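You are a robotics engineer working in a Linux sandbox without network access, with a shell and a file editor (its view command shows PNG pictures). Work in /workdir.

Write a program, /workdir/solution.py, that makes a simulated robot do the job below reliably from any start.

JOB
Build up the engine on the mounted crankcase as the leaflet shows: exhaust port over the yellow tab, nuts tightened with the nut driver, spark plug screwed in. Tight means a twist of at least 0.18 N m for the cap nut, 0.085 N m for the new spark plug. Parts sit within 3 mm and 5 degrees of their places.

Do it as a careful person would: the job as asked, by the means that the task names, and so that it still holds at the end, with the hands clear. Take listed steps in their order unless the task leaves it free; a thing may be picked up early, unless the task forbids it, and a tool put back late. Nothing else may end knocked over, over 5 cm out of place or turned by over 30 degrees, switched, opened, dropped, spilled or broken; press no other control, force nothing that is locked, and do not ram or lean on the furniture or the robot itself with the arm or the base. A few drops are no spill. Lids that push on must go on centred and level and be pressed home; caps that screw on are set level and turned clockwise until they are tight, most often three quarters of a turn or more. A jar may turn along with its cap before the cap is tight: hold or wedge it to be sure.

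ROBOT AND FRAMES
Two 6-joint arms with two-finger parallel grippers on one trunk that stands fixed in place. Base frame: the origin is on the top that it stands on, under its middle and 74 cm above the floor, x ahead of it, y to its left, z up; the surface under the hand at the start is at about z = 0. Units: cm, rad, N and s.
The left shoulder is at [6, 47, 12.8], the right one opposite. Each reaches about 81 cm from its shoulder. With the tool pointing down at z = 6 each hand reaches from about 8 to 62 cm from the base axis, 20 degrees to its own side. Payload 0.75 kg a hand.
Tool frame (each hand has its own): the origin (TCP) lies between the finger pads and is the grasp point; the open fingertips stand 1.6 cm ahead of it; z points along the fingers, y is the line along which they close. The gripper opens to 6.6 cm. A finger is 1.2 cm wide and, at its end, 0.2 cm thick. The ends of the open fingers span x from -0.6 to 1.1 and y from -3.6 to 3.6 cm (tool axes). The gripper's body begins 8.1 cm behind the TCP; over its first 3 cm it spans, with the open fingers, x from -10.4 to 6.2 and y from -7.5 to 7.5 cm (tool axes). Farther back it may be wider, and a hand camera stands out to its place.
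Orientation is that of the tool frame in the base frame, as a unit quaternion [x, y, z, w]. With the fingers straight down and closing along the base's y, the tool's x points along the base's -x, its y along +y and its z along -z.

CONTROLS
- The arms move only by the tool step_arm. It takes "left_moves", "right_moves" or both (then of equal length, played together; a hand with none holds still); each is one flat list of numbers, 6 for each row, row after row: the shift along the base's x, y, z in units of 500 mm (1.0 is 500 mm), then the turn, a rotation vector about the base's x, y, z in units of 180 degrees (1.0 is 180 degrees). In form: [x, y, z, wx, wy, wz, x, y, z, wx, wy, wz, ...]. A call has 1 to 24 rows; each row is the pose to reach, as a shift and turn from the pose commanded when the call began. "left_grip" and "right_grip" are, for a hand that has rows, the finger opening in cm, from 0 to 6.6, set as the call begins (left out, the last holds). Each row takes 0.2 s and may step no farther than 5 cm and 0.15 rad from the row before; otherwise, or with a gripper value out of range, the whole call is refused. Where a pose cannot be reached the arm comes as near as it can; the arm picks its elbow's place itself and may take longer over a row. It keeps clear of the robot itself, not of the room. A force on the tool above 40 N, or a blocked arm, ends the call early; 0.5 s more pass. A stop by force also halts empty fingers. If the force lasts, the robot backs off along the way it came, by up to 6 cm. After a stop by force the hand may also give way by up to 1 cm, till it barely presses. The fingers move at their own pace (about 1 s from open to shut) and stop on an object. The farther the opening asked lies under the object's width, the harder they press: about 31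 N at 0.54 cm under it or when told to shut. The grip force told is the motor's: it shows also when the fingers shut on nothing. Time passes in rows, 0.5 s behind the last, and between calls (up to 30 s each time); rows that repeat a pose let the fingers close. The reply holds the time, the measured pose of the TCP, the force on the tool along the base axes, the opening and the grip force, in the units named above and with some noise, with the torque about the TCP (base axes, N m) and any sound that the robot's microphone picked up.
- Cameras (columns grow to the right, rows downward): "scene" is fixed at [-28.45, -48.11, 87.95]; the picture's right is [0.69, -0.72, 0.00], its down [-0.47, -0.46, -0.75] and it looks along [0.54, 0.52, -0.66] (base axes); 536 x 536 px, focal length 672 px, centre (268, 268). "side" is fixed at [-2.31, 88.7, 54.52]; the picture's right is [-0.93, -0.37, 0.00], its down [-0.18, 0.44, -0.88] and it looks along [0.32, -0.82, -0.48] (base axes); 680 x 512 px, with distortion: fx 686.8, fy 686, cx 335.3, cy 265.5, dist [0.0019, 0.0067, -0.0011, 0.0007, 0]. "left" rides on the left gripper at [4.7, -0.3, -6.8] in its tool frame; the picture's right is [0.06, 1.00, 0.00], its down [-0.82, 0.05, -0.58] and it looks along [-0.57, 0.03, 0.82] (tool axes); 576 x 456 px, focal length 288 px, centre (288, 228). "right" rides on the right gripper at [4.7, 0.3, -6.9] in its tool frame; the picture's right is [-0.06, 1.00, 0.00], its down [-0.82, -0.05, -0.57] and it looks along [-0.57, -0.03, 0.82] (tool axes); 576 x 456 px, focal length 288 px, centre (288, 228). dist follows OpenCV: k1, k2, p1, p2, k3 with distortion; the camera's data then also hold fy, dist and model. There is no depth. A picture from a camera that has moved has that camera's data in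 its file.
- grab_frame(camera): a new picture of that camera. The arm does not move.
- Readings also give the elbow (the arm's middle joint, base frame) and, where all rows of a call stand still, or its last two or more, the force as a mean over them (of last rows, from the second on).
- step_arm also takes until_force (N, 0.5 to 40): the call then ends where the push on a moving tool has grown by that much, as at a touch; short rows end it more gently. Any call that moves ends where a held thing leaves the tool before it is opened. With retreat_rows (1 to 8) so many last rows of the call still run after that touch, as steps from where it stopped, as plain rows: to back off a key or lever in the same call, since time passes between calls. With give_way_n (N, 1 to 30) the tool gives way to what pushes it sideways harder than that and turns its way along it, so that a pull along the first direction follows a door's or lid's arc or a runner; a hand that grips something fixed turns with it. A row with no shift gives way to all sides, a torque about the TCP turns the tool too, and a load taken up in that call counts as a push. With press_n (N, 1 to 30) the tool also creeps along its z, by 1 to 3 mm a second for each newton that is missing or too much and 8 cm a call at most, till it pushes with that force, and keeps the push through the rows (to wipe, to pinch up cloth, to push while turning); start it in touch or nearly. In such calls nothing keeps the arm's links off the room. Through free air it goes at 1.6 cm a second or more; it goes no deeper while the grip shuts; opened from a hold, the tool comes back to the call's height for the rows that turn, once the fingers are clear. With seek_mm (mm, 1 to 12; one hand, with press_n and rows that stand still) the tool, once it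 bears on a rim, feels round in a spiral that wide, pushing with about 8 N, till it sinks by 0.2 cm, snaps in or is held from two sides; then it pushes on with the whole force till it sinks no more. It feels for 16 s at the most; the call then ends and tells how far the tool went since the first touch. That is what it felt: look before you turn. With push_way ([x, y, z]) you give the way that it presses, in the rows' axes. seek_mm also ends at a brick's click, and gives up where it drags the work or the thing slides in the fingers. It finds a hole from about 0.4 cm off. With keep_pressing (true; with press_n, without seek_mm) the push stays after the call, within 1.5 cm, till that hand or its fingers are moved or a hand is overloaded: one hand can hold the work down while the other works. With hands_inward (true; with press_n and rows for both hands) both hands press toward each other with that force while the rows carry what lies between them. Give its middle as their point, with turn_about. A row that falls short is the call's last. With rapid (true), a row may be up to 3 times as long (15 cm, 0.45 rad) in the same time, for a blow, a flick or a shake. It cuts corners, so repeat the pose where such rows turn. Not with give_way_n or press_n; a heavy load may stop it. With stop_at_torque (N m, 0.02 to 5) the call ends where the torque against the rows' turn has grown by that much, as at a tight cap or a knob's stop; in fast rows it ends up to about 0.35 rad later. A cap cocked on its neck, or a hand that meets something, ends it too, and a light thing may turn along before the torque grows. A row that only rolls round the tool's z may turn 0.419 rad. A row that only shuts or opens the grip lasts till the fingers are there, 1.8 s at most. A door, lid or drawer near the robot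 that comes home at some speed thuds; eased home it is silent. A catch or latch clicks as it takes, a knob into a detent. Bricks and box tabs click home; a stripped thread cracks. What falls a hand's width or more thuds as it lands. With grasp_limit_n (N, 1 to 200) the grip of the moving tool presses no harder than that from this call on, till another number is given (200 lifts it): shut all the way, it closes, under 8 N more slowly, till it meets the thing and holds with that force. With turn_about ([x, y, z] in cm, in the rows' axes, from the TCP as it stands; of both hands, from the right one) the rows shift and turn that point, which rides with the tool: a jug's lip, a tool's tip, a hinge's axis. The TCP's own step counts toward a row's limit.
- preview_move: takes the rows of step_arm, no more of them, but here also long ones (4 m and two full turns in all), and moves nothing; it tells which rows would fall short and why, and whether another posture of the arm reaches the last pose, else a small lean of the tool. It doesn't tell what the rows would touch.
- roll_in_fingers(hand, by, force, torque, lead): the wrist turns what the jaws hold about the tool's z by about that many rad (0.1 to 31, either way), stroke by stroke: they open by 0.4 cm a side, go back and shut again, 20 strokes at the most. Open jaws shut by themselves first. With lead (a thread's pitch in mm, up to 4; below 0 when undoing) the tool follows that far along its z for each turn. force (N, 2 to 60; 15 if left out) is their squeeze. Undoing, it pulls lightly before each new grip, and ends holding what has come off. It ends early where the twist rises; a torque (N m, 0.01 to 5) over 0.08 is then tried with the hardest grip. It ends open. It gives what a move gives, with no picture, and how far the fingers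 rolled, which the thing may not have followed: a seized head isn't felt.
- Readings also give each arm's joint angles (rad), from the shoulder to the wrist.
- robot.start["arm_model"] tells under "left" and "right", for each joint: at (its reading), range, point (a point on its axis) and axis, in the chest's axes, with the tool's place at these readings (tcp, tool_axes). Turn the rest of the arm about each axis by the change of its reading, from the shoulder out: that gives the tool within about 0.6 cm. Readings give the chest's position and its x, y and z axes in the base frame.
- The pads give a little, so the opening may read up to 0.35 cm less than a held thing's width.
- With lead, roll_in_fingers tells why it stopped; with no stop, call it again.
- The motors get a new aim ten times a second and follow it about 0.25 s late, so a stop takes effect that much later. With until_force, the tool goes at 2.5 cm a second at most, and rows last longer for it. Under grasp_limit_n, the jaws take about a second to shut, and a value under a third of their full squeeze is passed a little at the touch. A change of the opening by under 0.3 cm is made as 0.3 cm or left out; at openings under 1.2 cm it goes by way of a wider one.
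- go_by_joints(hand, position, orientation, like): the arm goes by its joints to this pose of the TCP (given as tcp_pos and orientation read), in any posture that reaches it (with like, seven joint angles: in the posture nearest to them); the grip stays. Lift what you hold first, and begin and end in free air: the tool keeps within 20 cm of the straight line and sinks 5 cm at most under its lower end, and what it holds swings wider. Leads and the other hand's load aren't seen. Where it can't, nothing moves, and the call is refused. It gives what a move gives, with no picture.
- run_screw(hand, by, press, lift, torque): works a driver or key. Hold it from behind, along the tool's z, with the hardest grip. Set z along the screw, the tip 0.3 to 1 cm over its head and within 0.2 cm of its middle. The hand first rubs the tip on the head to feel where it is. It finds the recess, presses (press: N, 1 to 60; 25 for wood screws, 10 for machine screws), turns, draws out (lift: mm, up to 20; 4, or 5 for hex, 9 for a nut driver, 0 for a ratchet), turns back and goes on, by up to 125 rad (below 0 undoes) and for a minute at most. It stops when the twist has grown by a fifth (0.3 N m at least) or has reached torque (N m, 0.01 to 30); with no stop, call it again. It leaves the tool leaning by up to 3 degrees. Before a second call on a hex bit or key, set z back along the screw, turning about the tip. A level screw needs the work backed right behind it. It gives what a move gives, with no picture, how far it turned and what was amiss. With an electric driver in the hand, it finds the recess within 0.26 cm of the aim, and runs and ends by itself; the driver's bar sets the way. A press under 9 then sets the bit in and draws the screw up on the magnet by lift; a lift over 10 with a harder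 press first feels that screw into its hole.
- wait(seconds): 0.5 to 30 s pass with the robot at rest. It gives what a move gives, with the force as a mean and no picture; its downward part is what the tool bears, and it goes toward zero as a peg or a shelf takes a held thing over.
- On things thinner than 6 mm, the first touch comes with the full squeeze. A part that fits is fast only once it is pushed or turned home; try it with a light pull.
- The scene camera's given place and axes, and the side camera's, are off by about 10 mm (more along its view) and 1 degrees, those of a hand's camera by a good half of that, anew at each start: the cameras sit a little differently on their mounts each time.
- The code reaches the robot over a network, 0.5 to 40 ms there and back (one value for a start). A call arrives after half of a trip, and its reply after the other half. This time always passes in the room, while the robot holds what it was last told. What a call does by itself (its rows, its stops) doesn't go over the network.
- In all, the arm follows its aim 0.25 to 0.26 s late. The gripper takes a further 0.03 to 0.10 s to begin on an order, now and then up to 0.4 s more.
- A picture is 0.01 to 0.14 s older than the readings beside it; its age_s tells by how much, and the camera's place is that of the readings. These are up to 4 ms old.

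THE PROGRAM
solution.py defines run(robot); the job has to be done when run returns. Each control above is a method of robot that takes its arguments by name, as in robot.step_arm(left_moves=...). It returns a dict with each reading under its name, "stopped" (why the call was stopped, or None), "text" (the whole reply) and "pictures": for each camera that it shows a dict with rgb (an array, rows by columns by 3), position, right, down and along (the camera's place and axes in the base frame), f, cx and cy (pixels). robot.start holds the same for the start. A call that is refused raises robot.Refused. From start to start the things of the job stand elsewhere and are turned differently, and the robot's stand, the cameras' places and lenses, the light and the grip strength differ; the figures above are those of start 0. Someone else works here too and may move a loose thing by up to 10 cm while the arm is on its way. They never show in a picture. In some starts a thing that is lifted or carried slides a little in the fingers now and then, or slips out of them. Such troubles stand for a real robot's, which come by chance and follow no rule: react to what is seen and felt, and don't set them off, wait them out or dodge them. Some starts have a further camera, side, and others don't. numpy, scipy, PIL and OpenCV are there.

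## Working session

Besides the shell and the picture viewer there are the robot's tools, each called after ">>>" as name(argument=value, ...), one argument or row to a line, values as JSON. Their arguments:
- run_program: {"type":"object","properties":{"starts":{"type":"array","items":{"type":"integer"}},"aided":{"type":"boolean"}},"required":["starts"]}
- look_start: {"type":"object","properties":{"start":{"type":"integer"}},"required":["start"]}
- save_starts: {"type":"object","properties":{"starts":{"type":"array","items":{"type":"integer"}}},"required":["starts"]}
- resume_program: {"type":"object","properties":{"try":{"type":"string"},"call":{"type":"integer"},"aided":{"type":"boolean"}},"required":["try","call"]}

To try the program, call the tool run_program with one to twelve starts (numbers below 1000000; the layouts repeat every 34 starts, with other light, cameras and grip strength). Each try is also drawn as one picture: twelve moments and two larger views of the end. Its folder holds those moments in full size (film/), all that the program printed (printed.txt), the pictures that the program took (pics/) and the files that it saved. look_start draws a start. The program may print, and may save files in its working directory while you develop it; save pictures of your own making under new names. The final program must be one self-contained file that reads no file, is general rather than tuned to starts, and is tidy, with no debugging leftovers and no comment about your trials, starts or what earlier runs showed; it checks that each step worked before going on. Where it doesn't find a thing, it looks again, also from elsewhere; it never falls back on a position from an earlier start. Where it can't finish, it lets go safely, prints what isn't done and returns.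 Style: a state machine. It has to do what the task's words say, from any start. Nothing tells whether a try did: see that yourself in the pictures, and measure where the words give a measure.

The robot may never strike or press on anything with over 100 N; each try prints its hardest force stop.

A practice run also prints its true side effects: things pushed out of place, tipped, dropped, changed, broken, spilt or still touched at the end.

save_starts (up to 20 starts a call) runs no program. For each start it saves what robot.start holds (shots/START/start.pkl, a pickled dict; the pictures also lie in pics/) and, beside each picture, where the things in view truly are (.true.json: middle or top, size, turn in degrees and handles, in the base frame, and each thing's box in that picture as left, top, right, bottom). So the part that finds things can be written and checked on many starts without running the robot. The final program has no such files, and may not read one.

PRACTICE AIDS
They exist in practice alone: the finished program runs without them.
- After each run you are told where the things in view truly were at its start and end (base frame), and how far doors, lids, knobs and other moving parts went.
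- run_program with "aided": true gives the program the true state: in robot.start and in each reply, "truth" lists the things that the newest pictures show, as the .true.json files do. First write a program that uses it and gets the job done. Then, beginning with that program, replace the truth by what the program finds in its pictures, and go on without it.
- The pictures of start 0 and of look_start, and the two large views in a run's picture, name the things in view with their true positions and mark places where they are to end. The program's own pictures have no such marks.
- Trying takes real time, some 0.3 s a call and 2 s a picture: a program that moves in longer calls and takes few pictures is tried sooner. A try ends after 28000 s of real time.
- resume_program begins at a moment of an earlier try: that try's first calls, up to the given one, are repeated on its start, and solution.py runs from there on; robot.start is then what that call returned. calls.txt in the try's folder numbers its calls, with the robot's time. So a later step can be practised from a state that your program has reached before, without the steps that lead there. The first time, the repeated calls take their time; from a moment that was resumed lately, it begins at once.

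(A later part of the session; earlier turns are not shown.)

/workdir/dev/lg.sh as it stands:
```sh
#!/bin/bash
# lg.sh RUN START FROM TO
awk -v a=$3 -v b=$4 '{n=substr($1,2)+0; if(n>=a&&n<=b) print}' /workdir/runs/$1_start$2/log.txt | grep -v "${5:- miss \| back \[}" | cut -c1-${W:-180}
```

```bash
cd /workdir; for s in 174 177 179 180 197 202; do echo "=== $s"; n=$(grep -m1 TROUBLE runs/025_start$s/log.txt | awk '{print substr($1,2)}'); W=175 dev/lg.sh 025 $s $((n-12)) $((n+26)) " miss \|anchor\| look\|regain\|lead\|== decide\|off seat"; done; echo; grep -B8 "> step_arm.*force" runs/025_start181/log.txt | grep -v " miss" | cut -c1-200
```

```text
=== 174
[209 385s] in hand [-0.01  0.01 -0.  ] [0.03 0.18 0.01] 0.802 68.942 1.25
[209 385s] head [-0.01  0.06  0.07] -0.172 0.908 180.674
[209 385s] stud [-0.02  0.06  0.  ] 0.689 35.163
[213 389s] probe [ 0.06 -0.08  0.09] asked -0.1 [ 4.7 15.9  6.9]
[215 392s] entered [ 0.02 -0.06  0.1 ] [ -2.7 -13.   -1.3]
[216 393s] pulled 0.4 0.001 [ -4.1 -15.3  -9.8] 1.25
[217 394s] pulled 0.8 0.321 [  1.8   6.1 -10.7] 1.25
[218 396s]   > step_arm {} | stopped in row 5 (right hand): the held thing left the tool; the commanded pose is now the measured one | stopped in row 5 (right hand): the held 
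[218 396s] TROUBLE the right hand was stopped on its way up
[218 396s] == recover start cap nut 1
[222 400s] == find start cap nut 1
[228 410s] confirm cap nut 1 0.821 315.335 tint 0.0 [0.01 0.02 0.14] [-0.02  0.24 -9.66]
[228 410s] == take start cap nut 1
[228 410s] plan left 1.516 1.3 0.0 tilts 14.829 15.142 True
[232 433s] confirm cap nut 1 0.677 146.292 tint 0.0 [-0.01  0.03  0.01] [-0.3   0.2  -6.51]
[236 438s] gripped 1.25 1.3 [ 0.04  0.01 -0.1 ] [  4.6 -11.   -0.1]
[237 439s] pulled 0.4 0.316 [ -3.5   5.4 -15.6] 1.25
[241 443s] confirm cap nut 1 0.761 145.356 tint 0.0 [-0.01  0.01  0.06] [ 0.52  0.27 -1.72]
[241 443s] == advance start cap nut 1
[241 443s] SNAP 5 call 241 real 910
[241 443s] == find start cap nut 2
=== 177
[300 492s] located cap nut 3 0.517 0.581
[300 492s] end 142.108 0.0 0.359
[300 492s] end 52.887 0.446 0.0
[300 492s] confirm cap nut 3 0.589 246.138 tint 0.0 [-0.  0.  0.] [0.15 0.02 0.07]
[300 492s] == take start cap nut 3
[300 492s] plan right 2.46 1.3 0.405 tilts 30.266 30.094 True
[302 503s] confirm cap nut 3 0.808 147.941 tint 0.0 [ 0.04 -0.   -0.  ] [ 0.48  0.59 -0.94]
[310 512s] gripped 1.24 1.3 [-0.06 -0.04  0.29] [3.9 1.6 7.1]
[312 513s] in hand [ 0.32 -0.   -0.25] [-0.02 23.4   0.01] 0.752 54.866 1.24
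[312 513s] == put start cap nut 3
[312 513s] TROUBLE the cap nut 3 can't be put in its place as it is held
[312 513s] == recover start cap nut 3
[316 516s] in hand [-0.29 -0.    0.26] [ -0.03 -14.62  -0.05] 0.83 59.763 1.24
[316 516s] == set_down start cap nut 3
[316 516s] == put start cap nut 3
[316 516s] carry 2.295
[319 519s] in hand [ 0.01  0.   -0.  ] [ 0.    0.63 -0.01] 0.747 53.752 1.24
[322 522s] probe [ 0.02 -0.    0.16] asked -0.15 [-1.5 -3.5  7.8]
[323 523s] probe [0.07 0.1  0.18] asked -0.15 [-1.2 -1.5 10.7]
[323 523s] released [0.07 0.1  0.18]
[325 526s] == find start cap nut 3
[331 537s] located cap nut 3 0.569 0.634
[331 537s] end 167.433 0.0 0.071
[331 537s] end 59.494 0.538 0.0
[331 537s] confirm cap nut 3 0.653 273.091 tint 0.0 [-0. -0.  0.] [ 0.29 -0.06  0.21]
[331 537s] == take start cap nut 3
[331 537s] plan left 2.306 1.5 0.805 tilts 15.156 14.843 True
[338 564s] confirm cap nut 3 0.676 144.733 tint 0.0 [-0.05  0.06 -0.01] [ 0.59  0.21 -4.46]
=== 179
[112 233s] port 86.481 [0.47]
[112 233s] == take fit the barrel
[112 233s] plan left 0.17 6.0 0.0 tilts 14.812 15.254 True
[116 241s] confirm barrel 0.983 230.004 tint 0.0 [-0.03  0.02  0.01] [0.54 0.22 0.12]
[121 247s] gripped 5.94 6.0 [ 0.02 -0.03 -0.04] [ 6.1 -6.8 12.3]
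[123 248s] in hand [-0.05  0.01 -0.05] [-0.11 -0.34 -0.17] 0.884 179.49 5.94
[123 248s] == put fit the barrel
[123 248s] carry 0.074
[124 251s]   > step_arm {} | stopped in row 5 (left hand): the held thing left the tool; the commanded pose is now the measured one | stopped in row 5 (left hand): the held th
[124 251s] TROUBLE the left arm was stopped on its way
[124 251s] == recover fit the barrel
[127 254s] == find fit the barrel
[131 260s] leaning 0.094 [38.48 16.65  4.14] 19.221
[131 260s] confirm barrel 0.077 35.764 tint -0.055 [-0.11  0.58 -0.  ] [-0.02  0.02 -4.32]
[131 260s] == search fit the barrel
[138 276s] located gasket rest 1.054 0.788
[138 276s] located barrel 1.255 1.0
[142 285s] leaning 0.991 [42.33 22.91  2.64] 0.401
[142 285s] confirm barrel 0.993 464.79 tint 0.663 [-0.01  0.02 -0.06] [-0.09 -0.13 -0.01]
[142 285s] port 72.374 []
[144 288s] port 72.374 [0.43]
[144 288s] == take fit the barrel
[144 288s] plan left 0.172 6.0 0.0 tilts 14.956 15.254 True
[148 296s] confirm barrel 0.974 228.0 tint 0.0 [ 0.01  0.   -0.02] [-0.11 -0.06  0.17]
=== 180
[222 376s] located cap nut 1 0.581 0.648
[222 376s] end 169.497 0.0 0.304
[222 376s] end 68.158 0.287 0.0
[222 376s] confirm cap nut 1 0.648 261.872 tint 0.0 [-0.   -0.    0.01] [-0.06  0.07  0.08]
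[222 376s] == take start cap nut 1
[222 376s] plan right 1.068 1.3 0.0 tilts 0.21 0.387 True
[227 390s] confirm cap nut 1 0.0 0.0 tint 0.0 [0. 0. 0.] [0. 0. 0.]
[227 390s] TROUBLE the cap nut 1 is not where it was
[227 390s] == recover start cap nut 1
[229 391s] == find start cap nut 1
[235 401s] located cap nut 1 0.001 0.011
[235 401s] == search start cap nut 1
[247 422s] located cap nut 1 0.61 0.678
[247 422s] end 186.057 0.0 0.125
[247 422s] end 53.215 0.14 0.0
[247 422s] confirm cap nut 1 0.684 274.479 tint 0.0 [-0. -0.  0.] [-0.08  0.09 -0.02]
[247 422s] == take start cap nut 1
[247 422s] plan left 2.585 1.3 0.405 tilts 30.012 29.85 True
[250 434s] confirm cap nut 1 0.737 134.065 tint 0.0 [-0.01  0.03  0.01] [-0.42 -0.59  0.75]
[253 438s] gripped 1.24 1.3 [-0.06  0.03 -0.02] [ 1.2 -1.4  5.8]
=== 197
[656 1358s] located spark plug 1.124 0.792
[656 1358s] == take screw in the spark plug
[656 1358s] plan right 2.364 2.2 0.9 tilts 29.983 60.0 True
[659 1363s] confirm spark plug 0.824 228.222 tint -0.162 [-0.01  0.02  0.02] [-0.12  0.21 -0.55]
[663 1368s] gripped 2.06 2.2 [-0.01 -0.01  0.06] [1.5 0.8 6. ]
[665 1369s] in hand [0.02 0.   0.  ] [ 0.02 -0.12 -0.2 ] 0.763 152.662 2.06
[665 1369s] == put screw in the spark plug
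[665 1369s] carry 1.003
[666 1373s]   > step_arm {} | stopped in row 10 (right hand): the held thing left the tool; the commanded pose is now the measured one | heard: thud stopped in row 10 (right h
[666 1373s] TROUBLE the right arm was stopped on its way
[666 1373s] == recover screw in the spark plug
[669 1377s] == find screw in the spark plug
[676 1388s] located spark plug 1.075 0.799
[676 1388s] == take screw in the spark plug
[676 1388s] plan right 3.008 2.2 0.9 tilts 30.008 60.0 True
[679 1393s] confirm spark plug 0.721 198.898 tint 0.115 [-0.05  0.    0.08] [ 0.02  0.22 -0.18]
[683 1398s] gripped 2.06 2.2 [-0.05  0.02  0.17] [2.8 4.2 6.6]
[685 1400s] in hand [ 0.1   0.01 -0.1 ] [-0.09  0.52 -0.19] 0.742 142.538 2.06
[685 1400s] == put screw in the spark plug
[685 1400s] carry 0.979
[689 1410s] in hand [ 0.07  0.   -0.02] [ 0.03  0.97 -0.04] 0.723 138.142 2.06
[689 1410s] head [0.07 0.   0.02] -0.25 0.821 80.431
=== 202
[111 238s] confirm barrel 0.991 231.851 tint 0.0 [ 0.06 -0.06  0.  ] [-0.05  0.09 -0.04]
[111 238s] port 119.074 []
[111 238s] port 119.074 []
[111 238s] port -150.926 []
[114 244s] port -150.926 [-0.01]
[114 244s] port -60.926 []
[116 248s] port -60.926 [0.02]
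[116 248s] port 29.074 []
[118 251s] port 29.074 [-0.08]
[118 251s] == take fit the barrel
[118 251s] plan left 0.823 6.0 0.0 tilts 29.855 29.706 True
[122 259s] confirm barrel 0.035 8.175 tint -0.233 [ 0.33 -0.01  0.  ] [-0.    0.14  0.08]
[122 259s] TROUBLE the barrel is not where it was
[122 259s] == recover fit the barrel
[124 261s] == find fit the barrel
[129 270s] leaning 0.095 [51.46 22.69  3.97] 18.859
[129 270s] confirm barrel 0.063 29.678 tint -0.229 [ 0.46  0.05 -0.  ] [-0.01  0.01 -0.66]
[129 270s] == search fit the barrel
[136 286s] located gasket rest 0.978 0.793
[136 286s] located barrel 0.929 0.975
[140 295s] leaning 0.954 [60.47 22.6   2.61] 0.405
[140 295s] confirm barrel 0.954 446.303 tint 0.0 [-0.    0.   -0.09] [-0.25 -0.28 -0.  ]
[140 295s] port 121.805 []
[140 295s] port 121.805 []
[140 295s] port -148.194 []
[140 295s] port -148.194 []
[140 295s] port -58.195 [0.01]
[140 295s] port -58.195 [0.01]
[140 295s] port 31.806 []
[143 302s] port 31.806 [-0.02]
[143 302s] == take fit the barrel
[143 302s] plan left 0.175 6.0 0.0 tilts 15.362 15.0 False
[147 311s] confirm barrel 0.971 227.103 tint 0.514 [ 0.01  0.02 -0.03] [ 0.25 -0.12 -0.11]

[338 560s]    look
[338 560s] in hand [ 0.02 -0.    0.02] [-0.01  1.11 -0.  ] 0.868 79.0 1.24
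[338 560s] head [ 0.07 -0.04  0.01] -0.132 0.753 162.716
[338 560s] stud [-0.   -0.01  0.  ] 0.849 20.38
[343 565s]   > step_arm {} | stopped in row 3 (right hand): the force on the tool passed its limit at 40 N (the readings are from after the stop); the commanded pose is now the measured one | stops so
```

```bash
cd /workdir && ls && wc -l src/*.py && cat build.py
```

```text
__pycache__
build.py
dev
mont.py
pics
runs
shots
solution.py
src
start0
view
   117 src/a_geometry.py
   251 src/b_arm.py
   126 src/c_view.py
   147 src/d_calibrate.py
   123 src/e_outline.py
   156 src/f_things.py
    77 src/g_find.py
   122 src/h_plan.py
   195 src/i_scene.py
   138 src/j_plan.py
   245 src/k_cell.py
   327 src/l_hands.py
   191 src/m_job.py
  2215 total
import glob,sys,re,ast
def source(): return ''.join(open(f).read() for f in sorted(glob.glob('/workdir/src/[a-z]_*.py')))
def clean():
    out=''.join(l for l in source().splitlines(True) if not l.lstrip().startswith('trace('))
    ast.parse(out); assert 'trace' not in out
    return out
def traced():
    """one file with the logging harness in it"""
    h=open('/workdir/dev/harness.py').read().replace("sys.path[:0]=['/workdir','/workdir/dev']\n","").replace('import build,types','import types').replace('build.source()','SRC')
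    y=open('/workdir/dev/y1.py').read().replace('from harness import *\n','')
    return 'SRC=%r\n'%source()+h+y
if __name__=='__main__':
    open('/workdir/dev/eng.py','w').write(source())
    if 'final' in sys.argv: open('/workdir/solution.py','w').write(clean())
    if 'traced' in sys.argv: open('/workdir/solution.py','w').write(traced())
```

```bash
cd /workdir && cat src/i_scene.py
```

```text
# ----------------------------------------------------------------------------- where everything is


class Scene:
    """The things on the table, and how to find them in views."""

    def __init__(self):
        self.crankcase, self.leaflet = make_crankcase(), make_leaflet()
        self.rest, self.board = make_gasket_rest(), make_board("peg board", 8.5, 5, 1.6)
        self.stand = make_board("driver stand", 3.6, 3.6, STAND_TOP, [ring(1.09, STAND_TOP)])
        self.gaskets = [make_gasket("base gasket", 2.14, GREEN), make_gasket("head gasket", 2.04, BROWN)]
        self.barrel, self.head, self.plug, self.driver = make_barrel(), make_head(), make_plug(), make_driver()
        self.nuts = [make_nut(k + 1) for k in range(4)]
        self.supports = [self.crankcase, self.board, self.rest, self.stand]
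        self.things = [*self.supports, self.leaflet, *self.gaskets, self.barrel, self.head, self.driver, self.plug, *self.nuts]
        self.dismissed = []

    def bulk(self, *ignored):
        return ROBOT_BOXES + [item for thing in self.things if thing not in ignored for item in thing.bulk()]

    def level(self, thing, point):
        """How high the thing's underside is if its middle is at a point."""
        for support in self.supports:
            if support.pose is not None and thing not in self.supports:
                high = support.boxes[0].high
                if np.all(abs(support.pose.local(np.r_[point[:2], 0])[:2]) < high[:2]):
                    held = {(self.rest, gasket): REST_TOP for gasket in self.gaskets} | {(self.stand, self.driver): STAND_FLOOR}
                    return held.get((support, thing), high[2])
        return 0.0

    def tint(self, thing, pose, views):
        """How well the colours in the views bear out a pose."""
        total = 0.0
        for point, colour in thing.tints:
            seen = [view.colours(pose([point]))[0] @ colour for view in views if view.shows(view.project(pose(point)))
                    and (thing is not self.barrel or not thing.shape.hides(np.array([point]), pose.local(view.camera.p))[0])]
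            total += np.median(seen) if seen else np.nan
        return float(np.clip(np.nan_to_num(total), -1, 1))

    def locate(self, thing, chart, count=3, heights=(0,)):
        """The best fit of a thing anywhere on a chart, at some heights over the top that it would lie on."""
        grid = [chart.place(column, row) for column in range(0, chart.size[0], 10) for row in range(0, chart.size[1], 10)]
        reach = max(2 * chart.cell, thing.radius / 25) * FOCAL / min(view.camera.p[2] for view in chart.views)
        best = (-np.inf, None)
        for rest, level, height in itertools.product(thing.rests, {self.level(thing, point) for point in grid}, heights):
            rest = (Pose(-rest(thing.centre) * (1, 1, 0)) @ rest).raised(level + height)
            period = 2 * np.pi / (thing.turns if abs(rest.R[2, 2]) > 0.9 else 1)
            for _, guess in chart.search(thing.shape, rest, period, count):
                if abs(self.level(thing, guess(thing.centre)) - level) > 0.1:
                    continue
                fit = fit_outline(chart.views, thing.shape, guess, vec(0.3, 0.3, 0.05, 0.003, 0.003, 0.05), (reach + 1, reach / 2 + 2, 2))
                for k in range(round(2 * np.pi / period)):
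                    pose = fit.pose @ upright((0, 0, 0), k * period)
                    score = fit.trust + 0.4 * self.tint(thing, pose, chart.views)
                    best = max(best, (score, Fit(pose, fit.share, fit.count)), key=lambda item: item[0])
        trace("located", thing.name, best[0], best[1] and best[1].share)
        return best[1]

    def leaning(self, thing, views):
        """The pose of a thing that may have come to rest on something, higher than thought and aslant."""
        standing, lowest = thing is self.driver and thing.pose.tilt < 1, thing.pose(thing.points)[:, 2].min()
        middle = Pose(thing.pose.p if standing else thing.pose(thing.shape.samples[:, 0].mean(0)))
        guesses = [thing.pose] + [middle.moved(0 * X, size * DEG * turn(k * np.pi / 4 * Z) @ X) @ middle.inv() @ thing.pose
                                  for size in (5, 11, 19) for k in range(8)]
        guesses += [guess.raised(lowest - guess(thing.points)[:, 2].min()) for guess in guesses[9:]]
        fit = max((fit_outline(views, thing.shape, guess, vec(1, 1, 1, 0.2, 0.2, 0.2), (14, 10, 7, 4, 2.5, 2)) for guess in guesses),
                  key=lambda fit: fit.merit)
        flat = upright(np.r_[fit.pose.p[:2], self.level(thing, fit.pose.p)], fit.pose.yaw)
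        trace("leaning", fit.share, fit.pose(thing.centre), fit.pose.tilt / DEG)
        if fit.share < thing.least:
            return thing.pose
        return flat if thing is not self.driver and norm(fit.pose.p - flat.p) < 0.22 else fit.pose

    def port_shows(self, pose, views):
        """Whether the barrel is browner than its fins where a pose has its port; None if no view shows that side."""
        spots = np.array([(-3.3, y, z) for y in (-0.9, -0.3, 0.3, 0.9) for z in (2.3, 2.7)])
        port, fins, room = pose(spots), pose(spots * (0.9, 1, 0) + 4.4 * Z), Room(self.bulk(self.barrel))
        seen = [np.median(view.colours(port) @ BROWN) - np.median(view.colours(fins) @ BROWN) for view in views
                if unit(view.camera.p - port[2]) @ pose.R[:, 0] < -0.25 and view.shows(view.project(np.r_[port, fins])).all()
                and room.distance(np.linspace(port.mean(0), view.camera.p, 40)).min() > 0.3]
        trace("port", pose.yaw / DEG, np.array(seen))
        return max(seen) > 0.2 if seen else None

    def oddness(self, view, ignored):
        """How much each pixel stands out from the bare top that it should show, and where that can be told."""
        labels = np.ones((ROWS, COLUMNS), np.uint8)
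        for k, support in enumerate(self.supports):
            for pose, low, high in support.bulk()[:1]:
                view.paint(labels, pose(box_points(low, high, 6)), 0)
                view.paint(labels, pose(square(*high)), k + 2)
        tops = [support.boxes[0][1] for support in self.supports]
        for pose, low, high in self.bulk(*ignored):
            if not any(low is top for top in tops):
                view.paint(labels, pose(box_points(low, high, 6)), 0)
        image = np.log(view.rgb + np.float32(12))
        odd, usable = np.zeros((2, ROWS, COLUMNS), np.float32)
        for label in np.unique(labels[labels > 0]):
            region = cv2.erode((labels == label) * view.free, np.ones((5, 5))).astype(np.float32)
            plain = region * (table_mask(view.rgb) if label == 1 else 1)
            fair = plain
            for _ in range(3):
                difference = image - smooth(image * plain[..., None], 14) / (smooth(plain, 14)[..., None] + 1e-4)
                light = difference.mean(-1)
                here = np.minimum(np.hypot(norm(difference - light[..., None]) / 0.16, np.maximum(light, 0) / 0.5), 1)
                plain = fair * (1.05 - here)
            odd, usable = odd + region * here, usable + region
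        return odd, usable * view.weight()

    def leads(self, chart, sought, size):
        """Places on the chart where something small lies that is not accounted for, the likeliest first."""
        maps = [self.oddness(view, sought) for view in chart.views]
        found = []
        for level in (0.0, PLATE_TOP, self.board.boxes[0].high[2]):
            odd = sum(chart.warp(view, value * weight, level + 1.15) for view, (value, weight) in zip(chart.views, maps))
            seen = sum(chart.warp(view, weight, level + 1.15) for view, (_, weight) in zip(chart.views, maps))
            middle, around = (smooth(odd, sigma / chart.cell) / (smooth(seen, sigma / chart.cell) + 0.15) for sigma in (size, 2.5))
            score = middle - around
            found += [(score[row, column], np.r_[chart.place(column, row), level]) for row, column in peaks(score, 0.7 / chart.cell, 40)
                      if self.level(sought[0], chart.place(column, row)) == level]
        places = []
        for score, place in sorted(found, key=lambda item: -item[0]):
            if score > 0.2 and all(norm((place - other)[:2]) > 1.2 for other in places + self.dismissed):
                places.append(place)
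                trace("lead", score, place)
        return places

    def follow_supports(self, chart):
        """Notes if a loose support that was on the chart has been moved."""
        for support in self.supports[1:]:
            fit = self.locate(support, chart) if chart.covers(support.pose.p) else None
            if fit and fit.share > support.least and fit.count > 25 and norm(fit.pose.p - support.pose.p) > 0.7:
                trace("moved", support.name, fit.pose.p - support.pose.p, fit.share, fit.count)
                support.pose = fit.pose

    def candidates(self, thing, chart):
        """Poses on a chart at which a lost thing may be, the likeliest first."""
        self.follow_supports(chart)
        if thing.small:
            centred = Pose(-thing.centre) if thing is self.plug else Pose()
            return [upright(place) @ centred for place in self.leads(chart, [thing], 0.7 if thing is self.plug else 0.28)[:5]]
        fit = self.locate(thing, chart, heights=(0,) if thing is self.driver else (0, -0.8, 0.9, 1.8, 2.7, 4, 5.4))
        return [fit.pose] if fit else []

    def find_all(self, views):
        """Finds the things on the table. The small ones are placed only roughly."""
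        chart = Chart(views, *TABLE, 0.14)
        for thing in [*self.supports, self.leaflet, *self.gaskets, self.barrel, self.head, self.driver]:
            home = self.rest if thing in self.gaskets else self.stand if thing is self.driver else None
            fit = self.locate(thing, chart.around(home.pose.p, home.radius + 2) if home else chart)
            if fit is None or fit.share < (0.15 if thing is self.driver else 0.3):
                raise Trouble("the %s is not to be seen" % thing.name)
            thing.pose = fit.pose
        if self.leaflet.pose.local(0 * Z)[1] > 0:
            self.leaflet.pose = self.leaflet.pose @ upright(0 * Z, np.pi)
        fits = [self.locate(self.plug, chart.around(place, 5)) for place in self.leads(chart, [self.plug], 0.7)[:2]]
        self.plug.pose = max(filter(None, fits), key=lambda fit: fit.share, default=Fit(None, 0, 0)).pose
        for nut, place in zip(self.nuts, self.leads(chart, self.nuts, 0.28)):
            nut.pose = upright(place)

    def rim(self, thing, pose):
        """The height of the studs, the nut or the stand that a thing is on or in."""
        for base, radius, rim in ((self.crankcase, 3.6, STUD_TOP + NUT * (thing is self.driver)), (self.stand, 1.5, STAND_TOP)):
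            if norm(base.pose.local(pose.p)[:2]) < radius:
                return rim
        return 0.0

    def lift_for(self, thing, pose):
        """How far a thing has to be lifted straight up from a pose to be free."""
        return max(self.level(thing, pose(thing.centre)) + HOVER, self.rim(thing, pose) + 1.2) - pose(thing.points)[:, 2].min()

    def rise_over(self, thing, tool):
        """How far a hand at a thing has to rise for its fingertips to be level with the top of it and its place."""
        return max(thing.pose(thing.points)[:, 2].max(), self.rim(thing, thing.pose)) - tool(finger_points(0))[:, 2].min()


def unevenness(pose, views, z, outward, radius):
    """How much the middle of one end of a cap nut differs from its rim, in the views that face that end."""
    middle, rim = pose(np.r_[ring(0.1, z, 6), ring(0.24, z, 12)]), pose(ring(radius, z, 12))
    return max((abs(view.colours(middle) - np.median(view.colours(rim), 0)).mean() for view in views
                if outward * unit(view.camera.p - pose(z * Z)) @ pose.R[:, 2] > 0.35), default=0.0)


def right_way_round(nut, views):
    """A cap nut's pose, kept or turned end over end. The outline and the hole tell; in doubt it stands upright."""
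    def score(fit):
        hole, dome = unevenness(fit.pose, views, 0.02, -1, 0.5), unevenness(fit.pose, views, NUT - 0.03, 1, 0.33)
        trace("end", fit.merit, hole, dome)
        return 2 * np.log(fit.merit + 1) + 3 * max(hole - 0.5, 0) - 2 * max(dome - 0.3, 0) + 0.6 * fit.pose.R[2, 2]

    along, spread = nut.pose.R[:, 2] * (1, 1, 0), vec(0.15, 0.15, 0.05, 0.01, 0.01, 0.1)
    fits = [max((fit_outline(views, nut.shape, pose.moved(shift * along), spread, (5, 3, 2)) for shift in (-0.3, 0, 0.3)),
                key=lambda fit: fit.merit) for pose in (nut.pose, nut.pose @ Pose(NUT * Z, turn(np.pi * Y)))]
    return max(fits, key=score).pose
```

```bash
cd /workdir && cat src/h_plan.py src/j_plan.py
```

```text
# ----------------------------------------------------------------------------- keeping clear

HAND_BODY = np.concatenate([box_points((-2.6, -7.5, -10.2), (2.6, 7.5, -8.1)), box_points((3, -1.2, -9), (6.3, 1.2, -6.9)),
                            box_points((-10.4, -2.5, -14), (-3.5, 2.5, -10.3), 2.6),
                            box_points((-3.5, -3.3, -22), (3.5, 3.3, -10), 4)])
FINGER_SECTIONS = [(0, 0.85, 0.11), (0.5, 0.95, 0.35), (1.1, 1.06, 0.62), (2, 1.24, 1.05), (3, 1.45, 1.5),
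                   (4.2, 2.0, 2.1), (5.6, 2.6, 3.0), (7.5, 1.8, 3.0)]
FORCED = 30.0  # the cost of a pose that is possible, but leaves no margin
JOINT_LEVERS = vec(50, 50, 38, 20, 20, 12)
ROBOT_BOXES = [(Pose(), (-5, -5, 0), (5, 5, 4.8)), (Pose(), (-4, -3.6, 0), (3.6, 3.6, 11)),
               (Pose((0, 0, 8), turn(-0.38 * Y)), (-2.4, -2.2, 0), (2.4, 2.2, 70))] \
    + [box for y in (-47, 47) for box in ((Pose((6, y, 0)), (-10.5, -10.5, 0), (10.5, 10.5, 1.5)),
                                          (Pose((6, y, 0)), (-6.5, -6.5, 0), (6.5, 6.5, 16)))]


def finger_points(width):
    return np.array([(x, side * (width / 2 + y), TIP_Z - back) for back, top, thick in FINGER_SECTIONS
                     for x in np.linspace(-0.16 - 0.36 * min(back, 6), top, 3) for y in (0.1 * back, thick) for side in (-1, 1)])


class Room:
    """The obstacles at one moment, as boxes; thin ones are thickened downward, lest a finger pass through them."""

    def __init__(self, boxes):
        boxes = [(pose, np.minimum(low, np.subtract(high, 0.7)), high) for pose, low, high in boxes]
        self.R = np.array([pose.R for pose, _, _ in boxes])
        self.centre = np.array([pose(np.add(low, high) / 2) for pose, low, high in boxes])
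        self.half = np.array([np.subtract(high, low) / 2 for _, low, high in boxes])

    def distance(self, points):
        """From each point to the nearest box, or to the zone that the robot keeps clear round an arm's foot; below zero inside."""
        beyond = abs((points - self.centre[:, None]) @ self.R) - self.half[:, None]
        to_foot = norm(np.c_[points[:, 0] - 6, abs(points[:, 1]) - 47, np.maximum(points[:, 2] - 4, 0)]) - 12.3
        return np.minimum((norm(np.maximum(beyond, 0)) + np.minimum(beyond.max(-1), 0)).min(0), to_foot)

    def gaps(self, arm, tool, width):
        """How clear the fingers are, and how clear the hand's body and the forearm."""
        elbow, wrist, _ = arm.links(arm.joints_for(tool))
        body = tool(HAND_BODY)
        return (self.distance(tool(finger_points(width))).min(),
                min(self.distance(body).min(), body[:, 2].min(), self.distance(np.linspace(wrist, elbow, 8)[:6]).min() - 4))

    def clearance(self, arm, tool, width, load=None):
        points = tool(finger_points(width) if load is None else np.r_[finger_points(width), load])
        return min(self.gaps(arm, tool, width)[1], self.distance(points).min(), points[:, 2].min())


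def strain(arm, tool):
    """Zero in an easy posture, growing toward the joints' limits, and infinite beyond their leeway."""
    spare = arm.to_spare(tool)
    if np.any(spare < -LEEWAY):
        return np.inf
    return float((np.maximum(1 - spare / 0.35, 0) ** 2 + np.maximum(1 - spare / 0.12, 0)).sum() + FORCED * (spare.min() < 0))


def over(arm, tool, height):
    """The pose above that of an empty hand, pitched as far as the arm needs to get there."""
    best = (-np.inf, None)
    for pitch, way in itertools.product(range(0, 49, 4), (-1, 1)):
        pose = tool.raised(height) @ pivot(way * pitch * DEG)
        best = max(best, (arm.to_spare(pose).min(), pose), key=lambda item: item[0])
        if best[0] > 0.1 or height == 0:
            break
    return best[1]


def shaft(arm, tool, start, end, gap=0.55):
    """The poses of an empty hand on its way from one height above a pose to another."""
    return [over(arm, tool, height) for height in np.linspace(start, end, 2 + int(abs(end - start) / gap))[1:]]


def arm_boxes(arm):
    """An arm as an obstacle for the other one."""
    elbow, wrist, _ = arm.links(arm.q)
    boxes = [(arm.tool, (-3, -7.5, -10.5), (6.5, 7.5, -6.5)), (arm.tool, (-10.5, -3.5, -23), (3.5, 3.5, -10)),
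             (arm.tool, (-2.5, -5.5, -7), (2.5, 5.5, TIP_Z))]
    for start, end in ((arm.shoulder, elbow), (elbow, wrist)):
        boxes.append((Pose(start, axes_along(end - start)), (-4.5, -4.5, -4), (4.5, 4.5, norm(end - start) + 3)))
    return boxes


def route(arm, room, goal, width, load, margin):
    """Joint angles to pass through on a clear way to the goal, or None: a lazily checked road map with random stops."""
    ends, chance = [arm.tool, goal], np.random.default_rng(round(10 * margin))
    tight = [min(margin, 0.8 * room.clearance(arm, end, width, load) - 0.05) for end in ends]

    def clear(q):
        tool = arm.tool_at(q)
        need = min([margin] + [gap + 0.2 * norm(end.to(tool) * (1, 1, 1, 8, 8, 8)) for gap, end in zip(tight, ends)])
        return room.clearance(arm, tool, width, load) >= need

    def passable(a, b):
        count = 2 + int(abs(b - a) @ JOINT_LEVERS / 2.5)
        return all(clear(a + (b - a) * k / count) for k in chance.permutation(np.arange(1, count)))

    nodes, known = [arm.q, arm.joints_for(goal)], {}
    fresh = [arm.joints_for(end.moved(far * way)) for end in ends for way in (Z, -end.R[:, 2]) for far in (3, 6, 10, 15, 21)]
    for _ in range(4):
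        nodes += [q for q in fresh if np.all(q > JOINT_LOW) and np.all(q < JOINT_HIGH) and clear(q)]
        lengths = norm((np.array(nodes)[:, None] - nodes) * JOINT_LEVERS) + 6
        for _ in range(150):
            for pair, good in known.items():
                if not good:
                    lengths[pair] = lengths[pair[::-1]] = 0
            before = csgraph.dijkstra(lengths, indices=1, return_predecessors=True)[1]
            if before[0] < 0:
                break
            way = [0]
            while way[-1] != 1:
                way.append(before[way[-1]])
            for pair in zip(way, way[1:]):
                if pair not in known:
                    known[pair] = passable(nodes[pair[0]], nodes[pair[1]])
                if not known[pair]:
                    break
            else:
                return [nodes[k] for k in way[1:]]
        fresh = [nodes[0] + chance.uniform(-0.2, 1.2, 6) * (nodes[1] - nodes[0])
                 + chance.normal((0, -0.25, -0.1, 0, 0, 0), (0.2, 0.25, 0.3, 0.3, 0.3, 0.3)) for _ in range(25)]
    return None


# ----------------------------------------------------------------------------- choosing a hand and a grasp

Plan = collections.namedtuple("Plan", "cost arm grasp seat")
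HOVER, LEAST_LIFT = 2.0, 1.0


class Place:
    """Where a thing is to go: poses on a base, which it enters from above over a depth, some with a twist.

    entry is the method of the hands that gets the thing in.
    """

    def __init__(self, base, poses, depth=0.0, entry=None, twist=0.0):
        self.base, self.poses, self.depth, self.entry, self.twist = base, poses, depth, entry, twist

    def seats(self):
        return [(self.base.pose if self.base else Pose()) @ pose for pose in self.poses]


def seats_round(point, count):
    return [upright(point, k * 2 * np.pi / count) for k in range(count)]


class Planner:
    """Weighs the ways to take a thing and to put it down among the other things.

    tried are hand poses used before; reserve is the room kept for a grasp that turns out otherwise than planned.
    """

    def __init__(self, scene, arms, thing, tried, reserve):
        self.arms, self.thing, self.tried, self.reserve, self.known = arms, thing, tried, reserve, {}
        self.touch = 0.1 if thing in scene.gaskets else 0.0
        self.things, self.room = Room(scene.bulk(thing)), Room(scene.bulk(thing) + [box(200, 200, -9, 0)])

    def effort(self, arm, poses, width, touch=0.0, risk=0.2):
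        """How awkward some poses of the hand are. The fingers may touch by so much, and at a high cost risk more."""
        cost = max(strain(arm, pose) for pose in poses)
        if cost < np.inf and np.all(abs(np.diff([arm.joints_for(pose) for pose in poses], axis=0)) < 1.2):
            fingers, body = np.min([self.room.gaps(arm, pose, width) for pose in poses], 0)
            spare = min(fingers + touch - 0.02, (body - 0.5) / 2)
            if spare > -risk:
                return cost + max(0, 1 - fingers / 0.35) + 2 * max(0, 1 - body / 2.5) + FORCED * (spare < 0)
        return np.inf

    def way_out(self, arm, tool, pose):
        """Poses of the empty hand on its way up from the thing."""
        rise = max(pose(self.thing.points)[:, 2].max() - tool(TIP)[2], 0)
        return [over(arm, tool, height) for height in (1, rise / 2 + 1, rise + HOVER)]

    def taking(self, arm, grasp, pose, lift):
        tool = pose @ grasp.tool
        if tool.R[2, 2] > -0.45 or not arm.reaches(tool):
            return np.inf
        poses = [tool.raised(lift), tool] + self.way_out(arm, tool, pose)
        repeats = sum(norm(change[:3]) < 1.5 and norm(change[3:]) < 20 * DEG for change in map(tool.to, self.tried))
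        return grasp.cost + 3 * (1 + tool.R[2, 2]) + 1.5 * repeats + self.effort(arm, poses, self.thing.opening(grasp), self.touch)

    def putting(self, arm, grasp, place, seat):
        """The cost of setting the thing on a seat with a grasp."""
        tool = seat @ grasp.tool
        if tool.R[2, 2] > -0.1 or abs(tool.R[2, 1]) > 0.3:
            return np.inf
        key = (arm.side, *np.round(np.r_[tool.p, tool.R.ravel()], 2))
            poses = [tool.raised(place.depth + HOVER), tool.raised(place.depth), tool]
            poses += [about(seat.p, -share * place.twist) @ tool for share in (0.5, 1) if place.twist]
            self.known[key] = np.inf
            if all(arm.reaches(pose, -LEEWAY) for pose in poses):
                leave = (0.15 - self.reserve, 0.0) if place.twist else (0.15, 0.2)
                effort = self.effort(arm, poses + self.way_out(arm, poses[-1], seat), self.thing.opening(grasp), *leave)
                blind = max(0, -tool.R[2, 0] - 0.2)
                self.known[key] = effort + 2 * (1 + tool.R[2, 2]) + 2 * blind

    def best_seat(self, arm, grasp, place):
        return min(((self.putting(arm, grasp, place, seat), seat) for seat in place.seats()), key=lambda item: item[0])

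    def transfer(self, pose, place, lift, good=0.0, limit=FORCED):
        """The best plan for one hand to take the thing from a pose to a place, or None. The search ends at a good cost."""
        options = [(grasp.cost + 3 * (1 + (pose.R @ grasp.tool.R)[2, 2]), grasp) for grasp in self.thing.grasps()]
        best = Plan(limit, None, None, None)
        for (least, grasp), arm in itertools.product(sorted(options, key=lambda item: item[0]), self.arms):
            if max(least, good) < best.cost and any((seat.R @ grasp.tool.R)[2, 2] < -0.1 for seat in place.seats()):
                cost = self.taking(arm, grasp, pose, lift)
                if cost < best.cost:
                    more, seat = self.best_seat(arm, grasp, place)
                    best = min(best, Plan(cost + more, arm, grasp, seat), key=lambda plan: plan.cost)
        return best if best.arm else None

    def free_places(self, near, rests):
        """Clear places on the table, for each of the ways to rest, with a seat for each heading."""
        spots = np.array([(x, y, 0.0) for x in range(12, 48, 3) for y in range(-36, 37, 3)])
        spots = spots[(self.things.distance(spots) > self.thing.radius + 4.5) & (norm(spots - near * (1, 1, 0)) > 3)]
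        for spot in sorted(spots, key=lambda spot: norm(spot - near) + abs(spot[1]) / 2)[:21:10]:
            for rest in rests:
                centred = Pose(-rest(self.thing.centre) * (1, 1, 0)) @ rest
                yield [seat @ centred for seat in seats_round(spot, 8)]

    def stop_at(self, seats):
        """A place on the table with these seats, and with those that look the same."""
        return Place(None, [seat @ spin for seat in seats for spin in seats_round(0 * Z, self.thing.turns)])

    def relay(self, pose, place, lift):
        """A plan that takes the thing to a spot on the table, if possible one from which it can go on to the place."""
        first = None
        for seats in self.free_places(pose.p, self.thing.rests):
            plan = self.transfer(pose, self.stop_at(seats), lift, 3.0)
            first = first or plan
            if plan:
                onward = [(plan.cost, seat) for seat in seats for plan in [self.transfer(seat, place, HOVER, 3.0)] if plan]
                for _, seat in sorted(onward, key=lambda item: item[0]):
                    plan = self.transfer(pose, self.stop_at([seat]), lift)
                    if plan:
                        return plan
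        return first

    def strokes(self, pose):
        """The hand and the grasp that turn the thing farthest where it stands: (arm, first tool pose, angle, grasp)."""
        height, depths, widths = self.thing.grip[:3]
        best = (-np.inf,)
        for arm, pitch in itertools.product(self.arms, (0, -15, -30, -45, -60)):
            grasp = Grasp(hand_at(height * Z, 0, pitch * DEG) @ Pose(depths[0] * Z), widths[0], 0)
            run, last = [], None
            for yaw in np.arange(720, 0, -10) * DEG:
                tool = upright(pose.p, yaw) @ grasp.tool
                q = arm.joints_for(tool)
                if not arm.reaches(tool, 0.07) or self.effort(arm, [tool], self.thing.opening(grasp)) >= FORCED:
                    run = []
                    continue
                run, last = (run if run and abs(q - last).max() < 0.6 else []) + [tool], q
                merit = (len(run) - 1) * 10 + pitch
                if merit > best[0]:
                    best = (merit, arm, run[0], (len(run) - 1) * 10 * DEG, grasp)
        if best[0] == -np.inf:
            raise Trouble("no hand can turn the %s" % self.thing.name)
        return best[1:]
```

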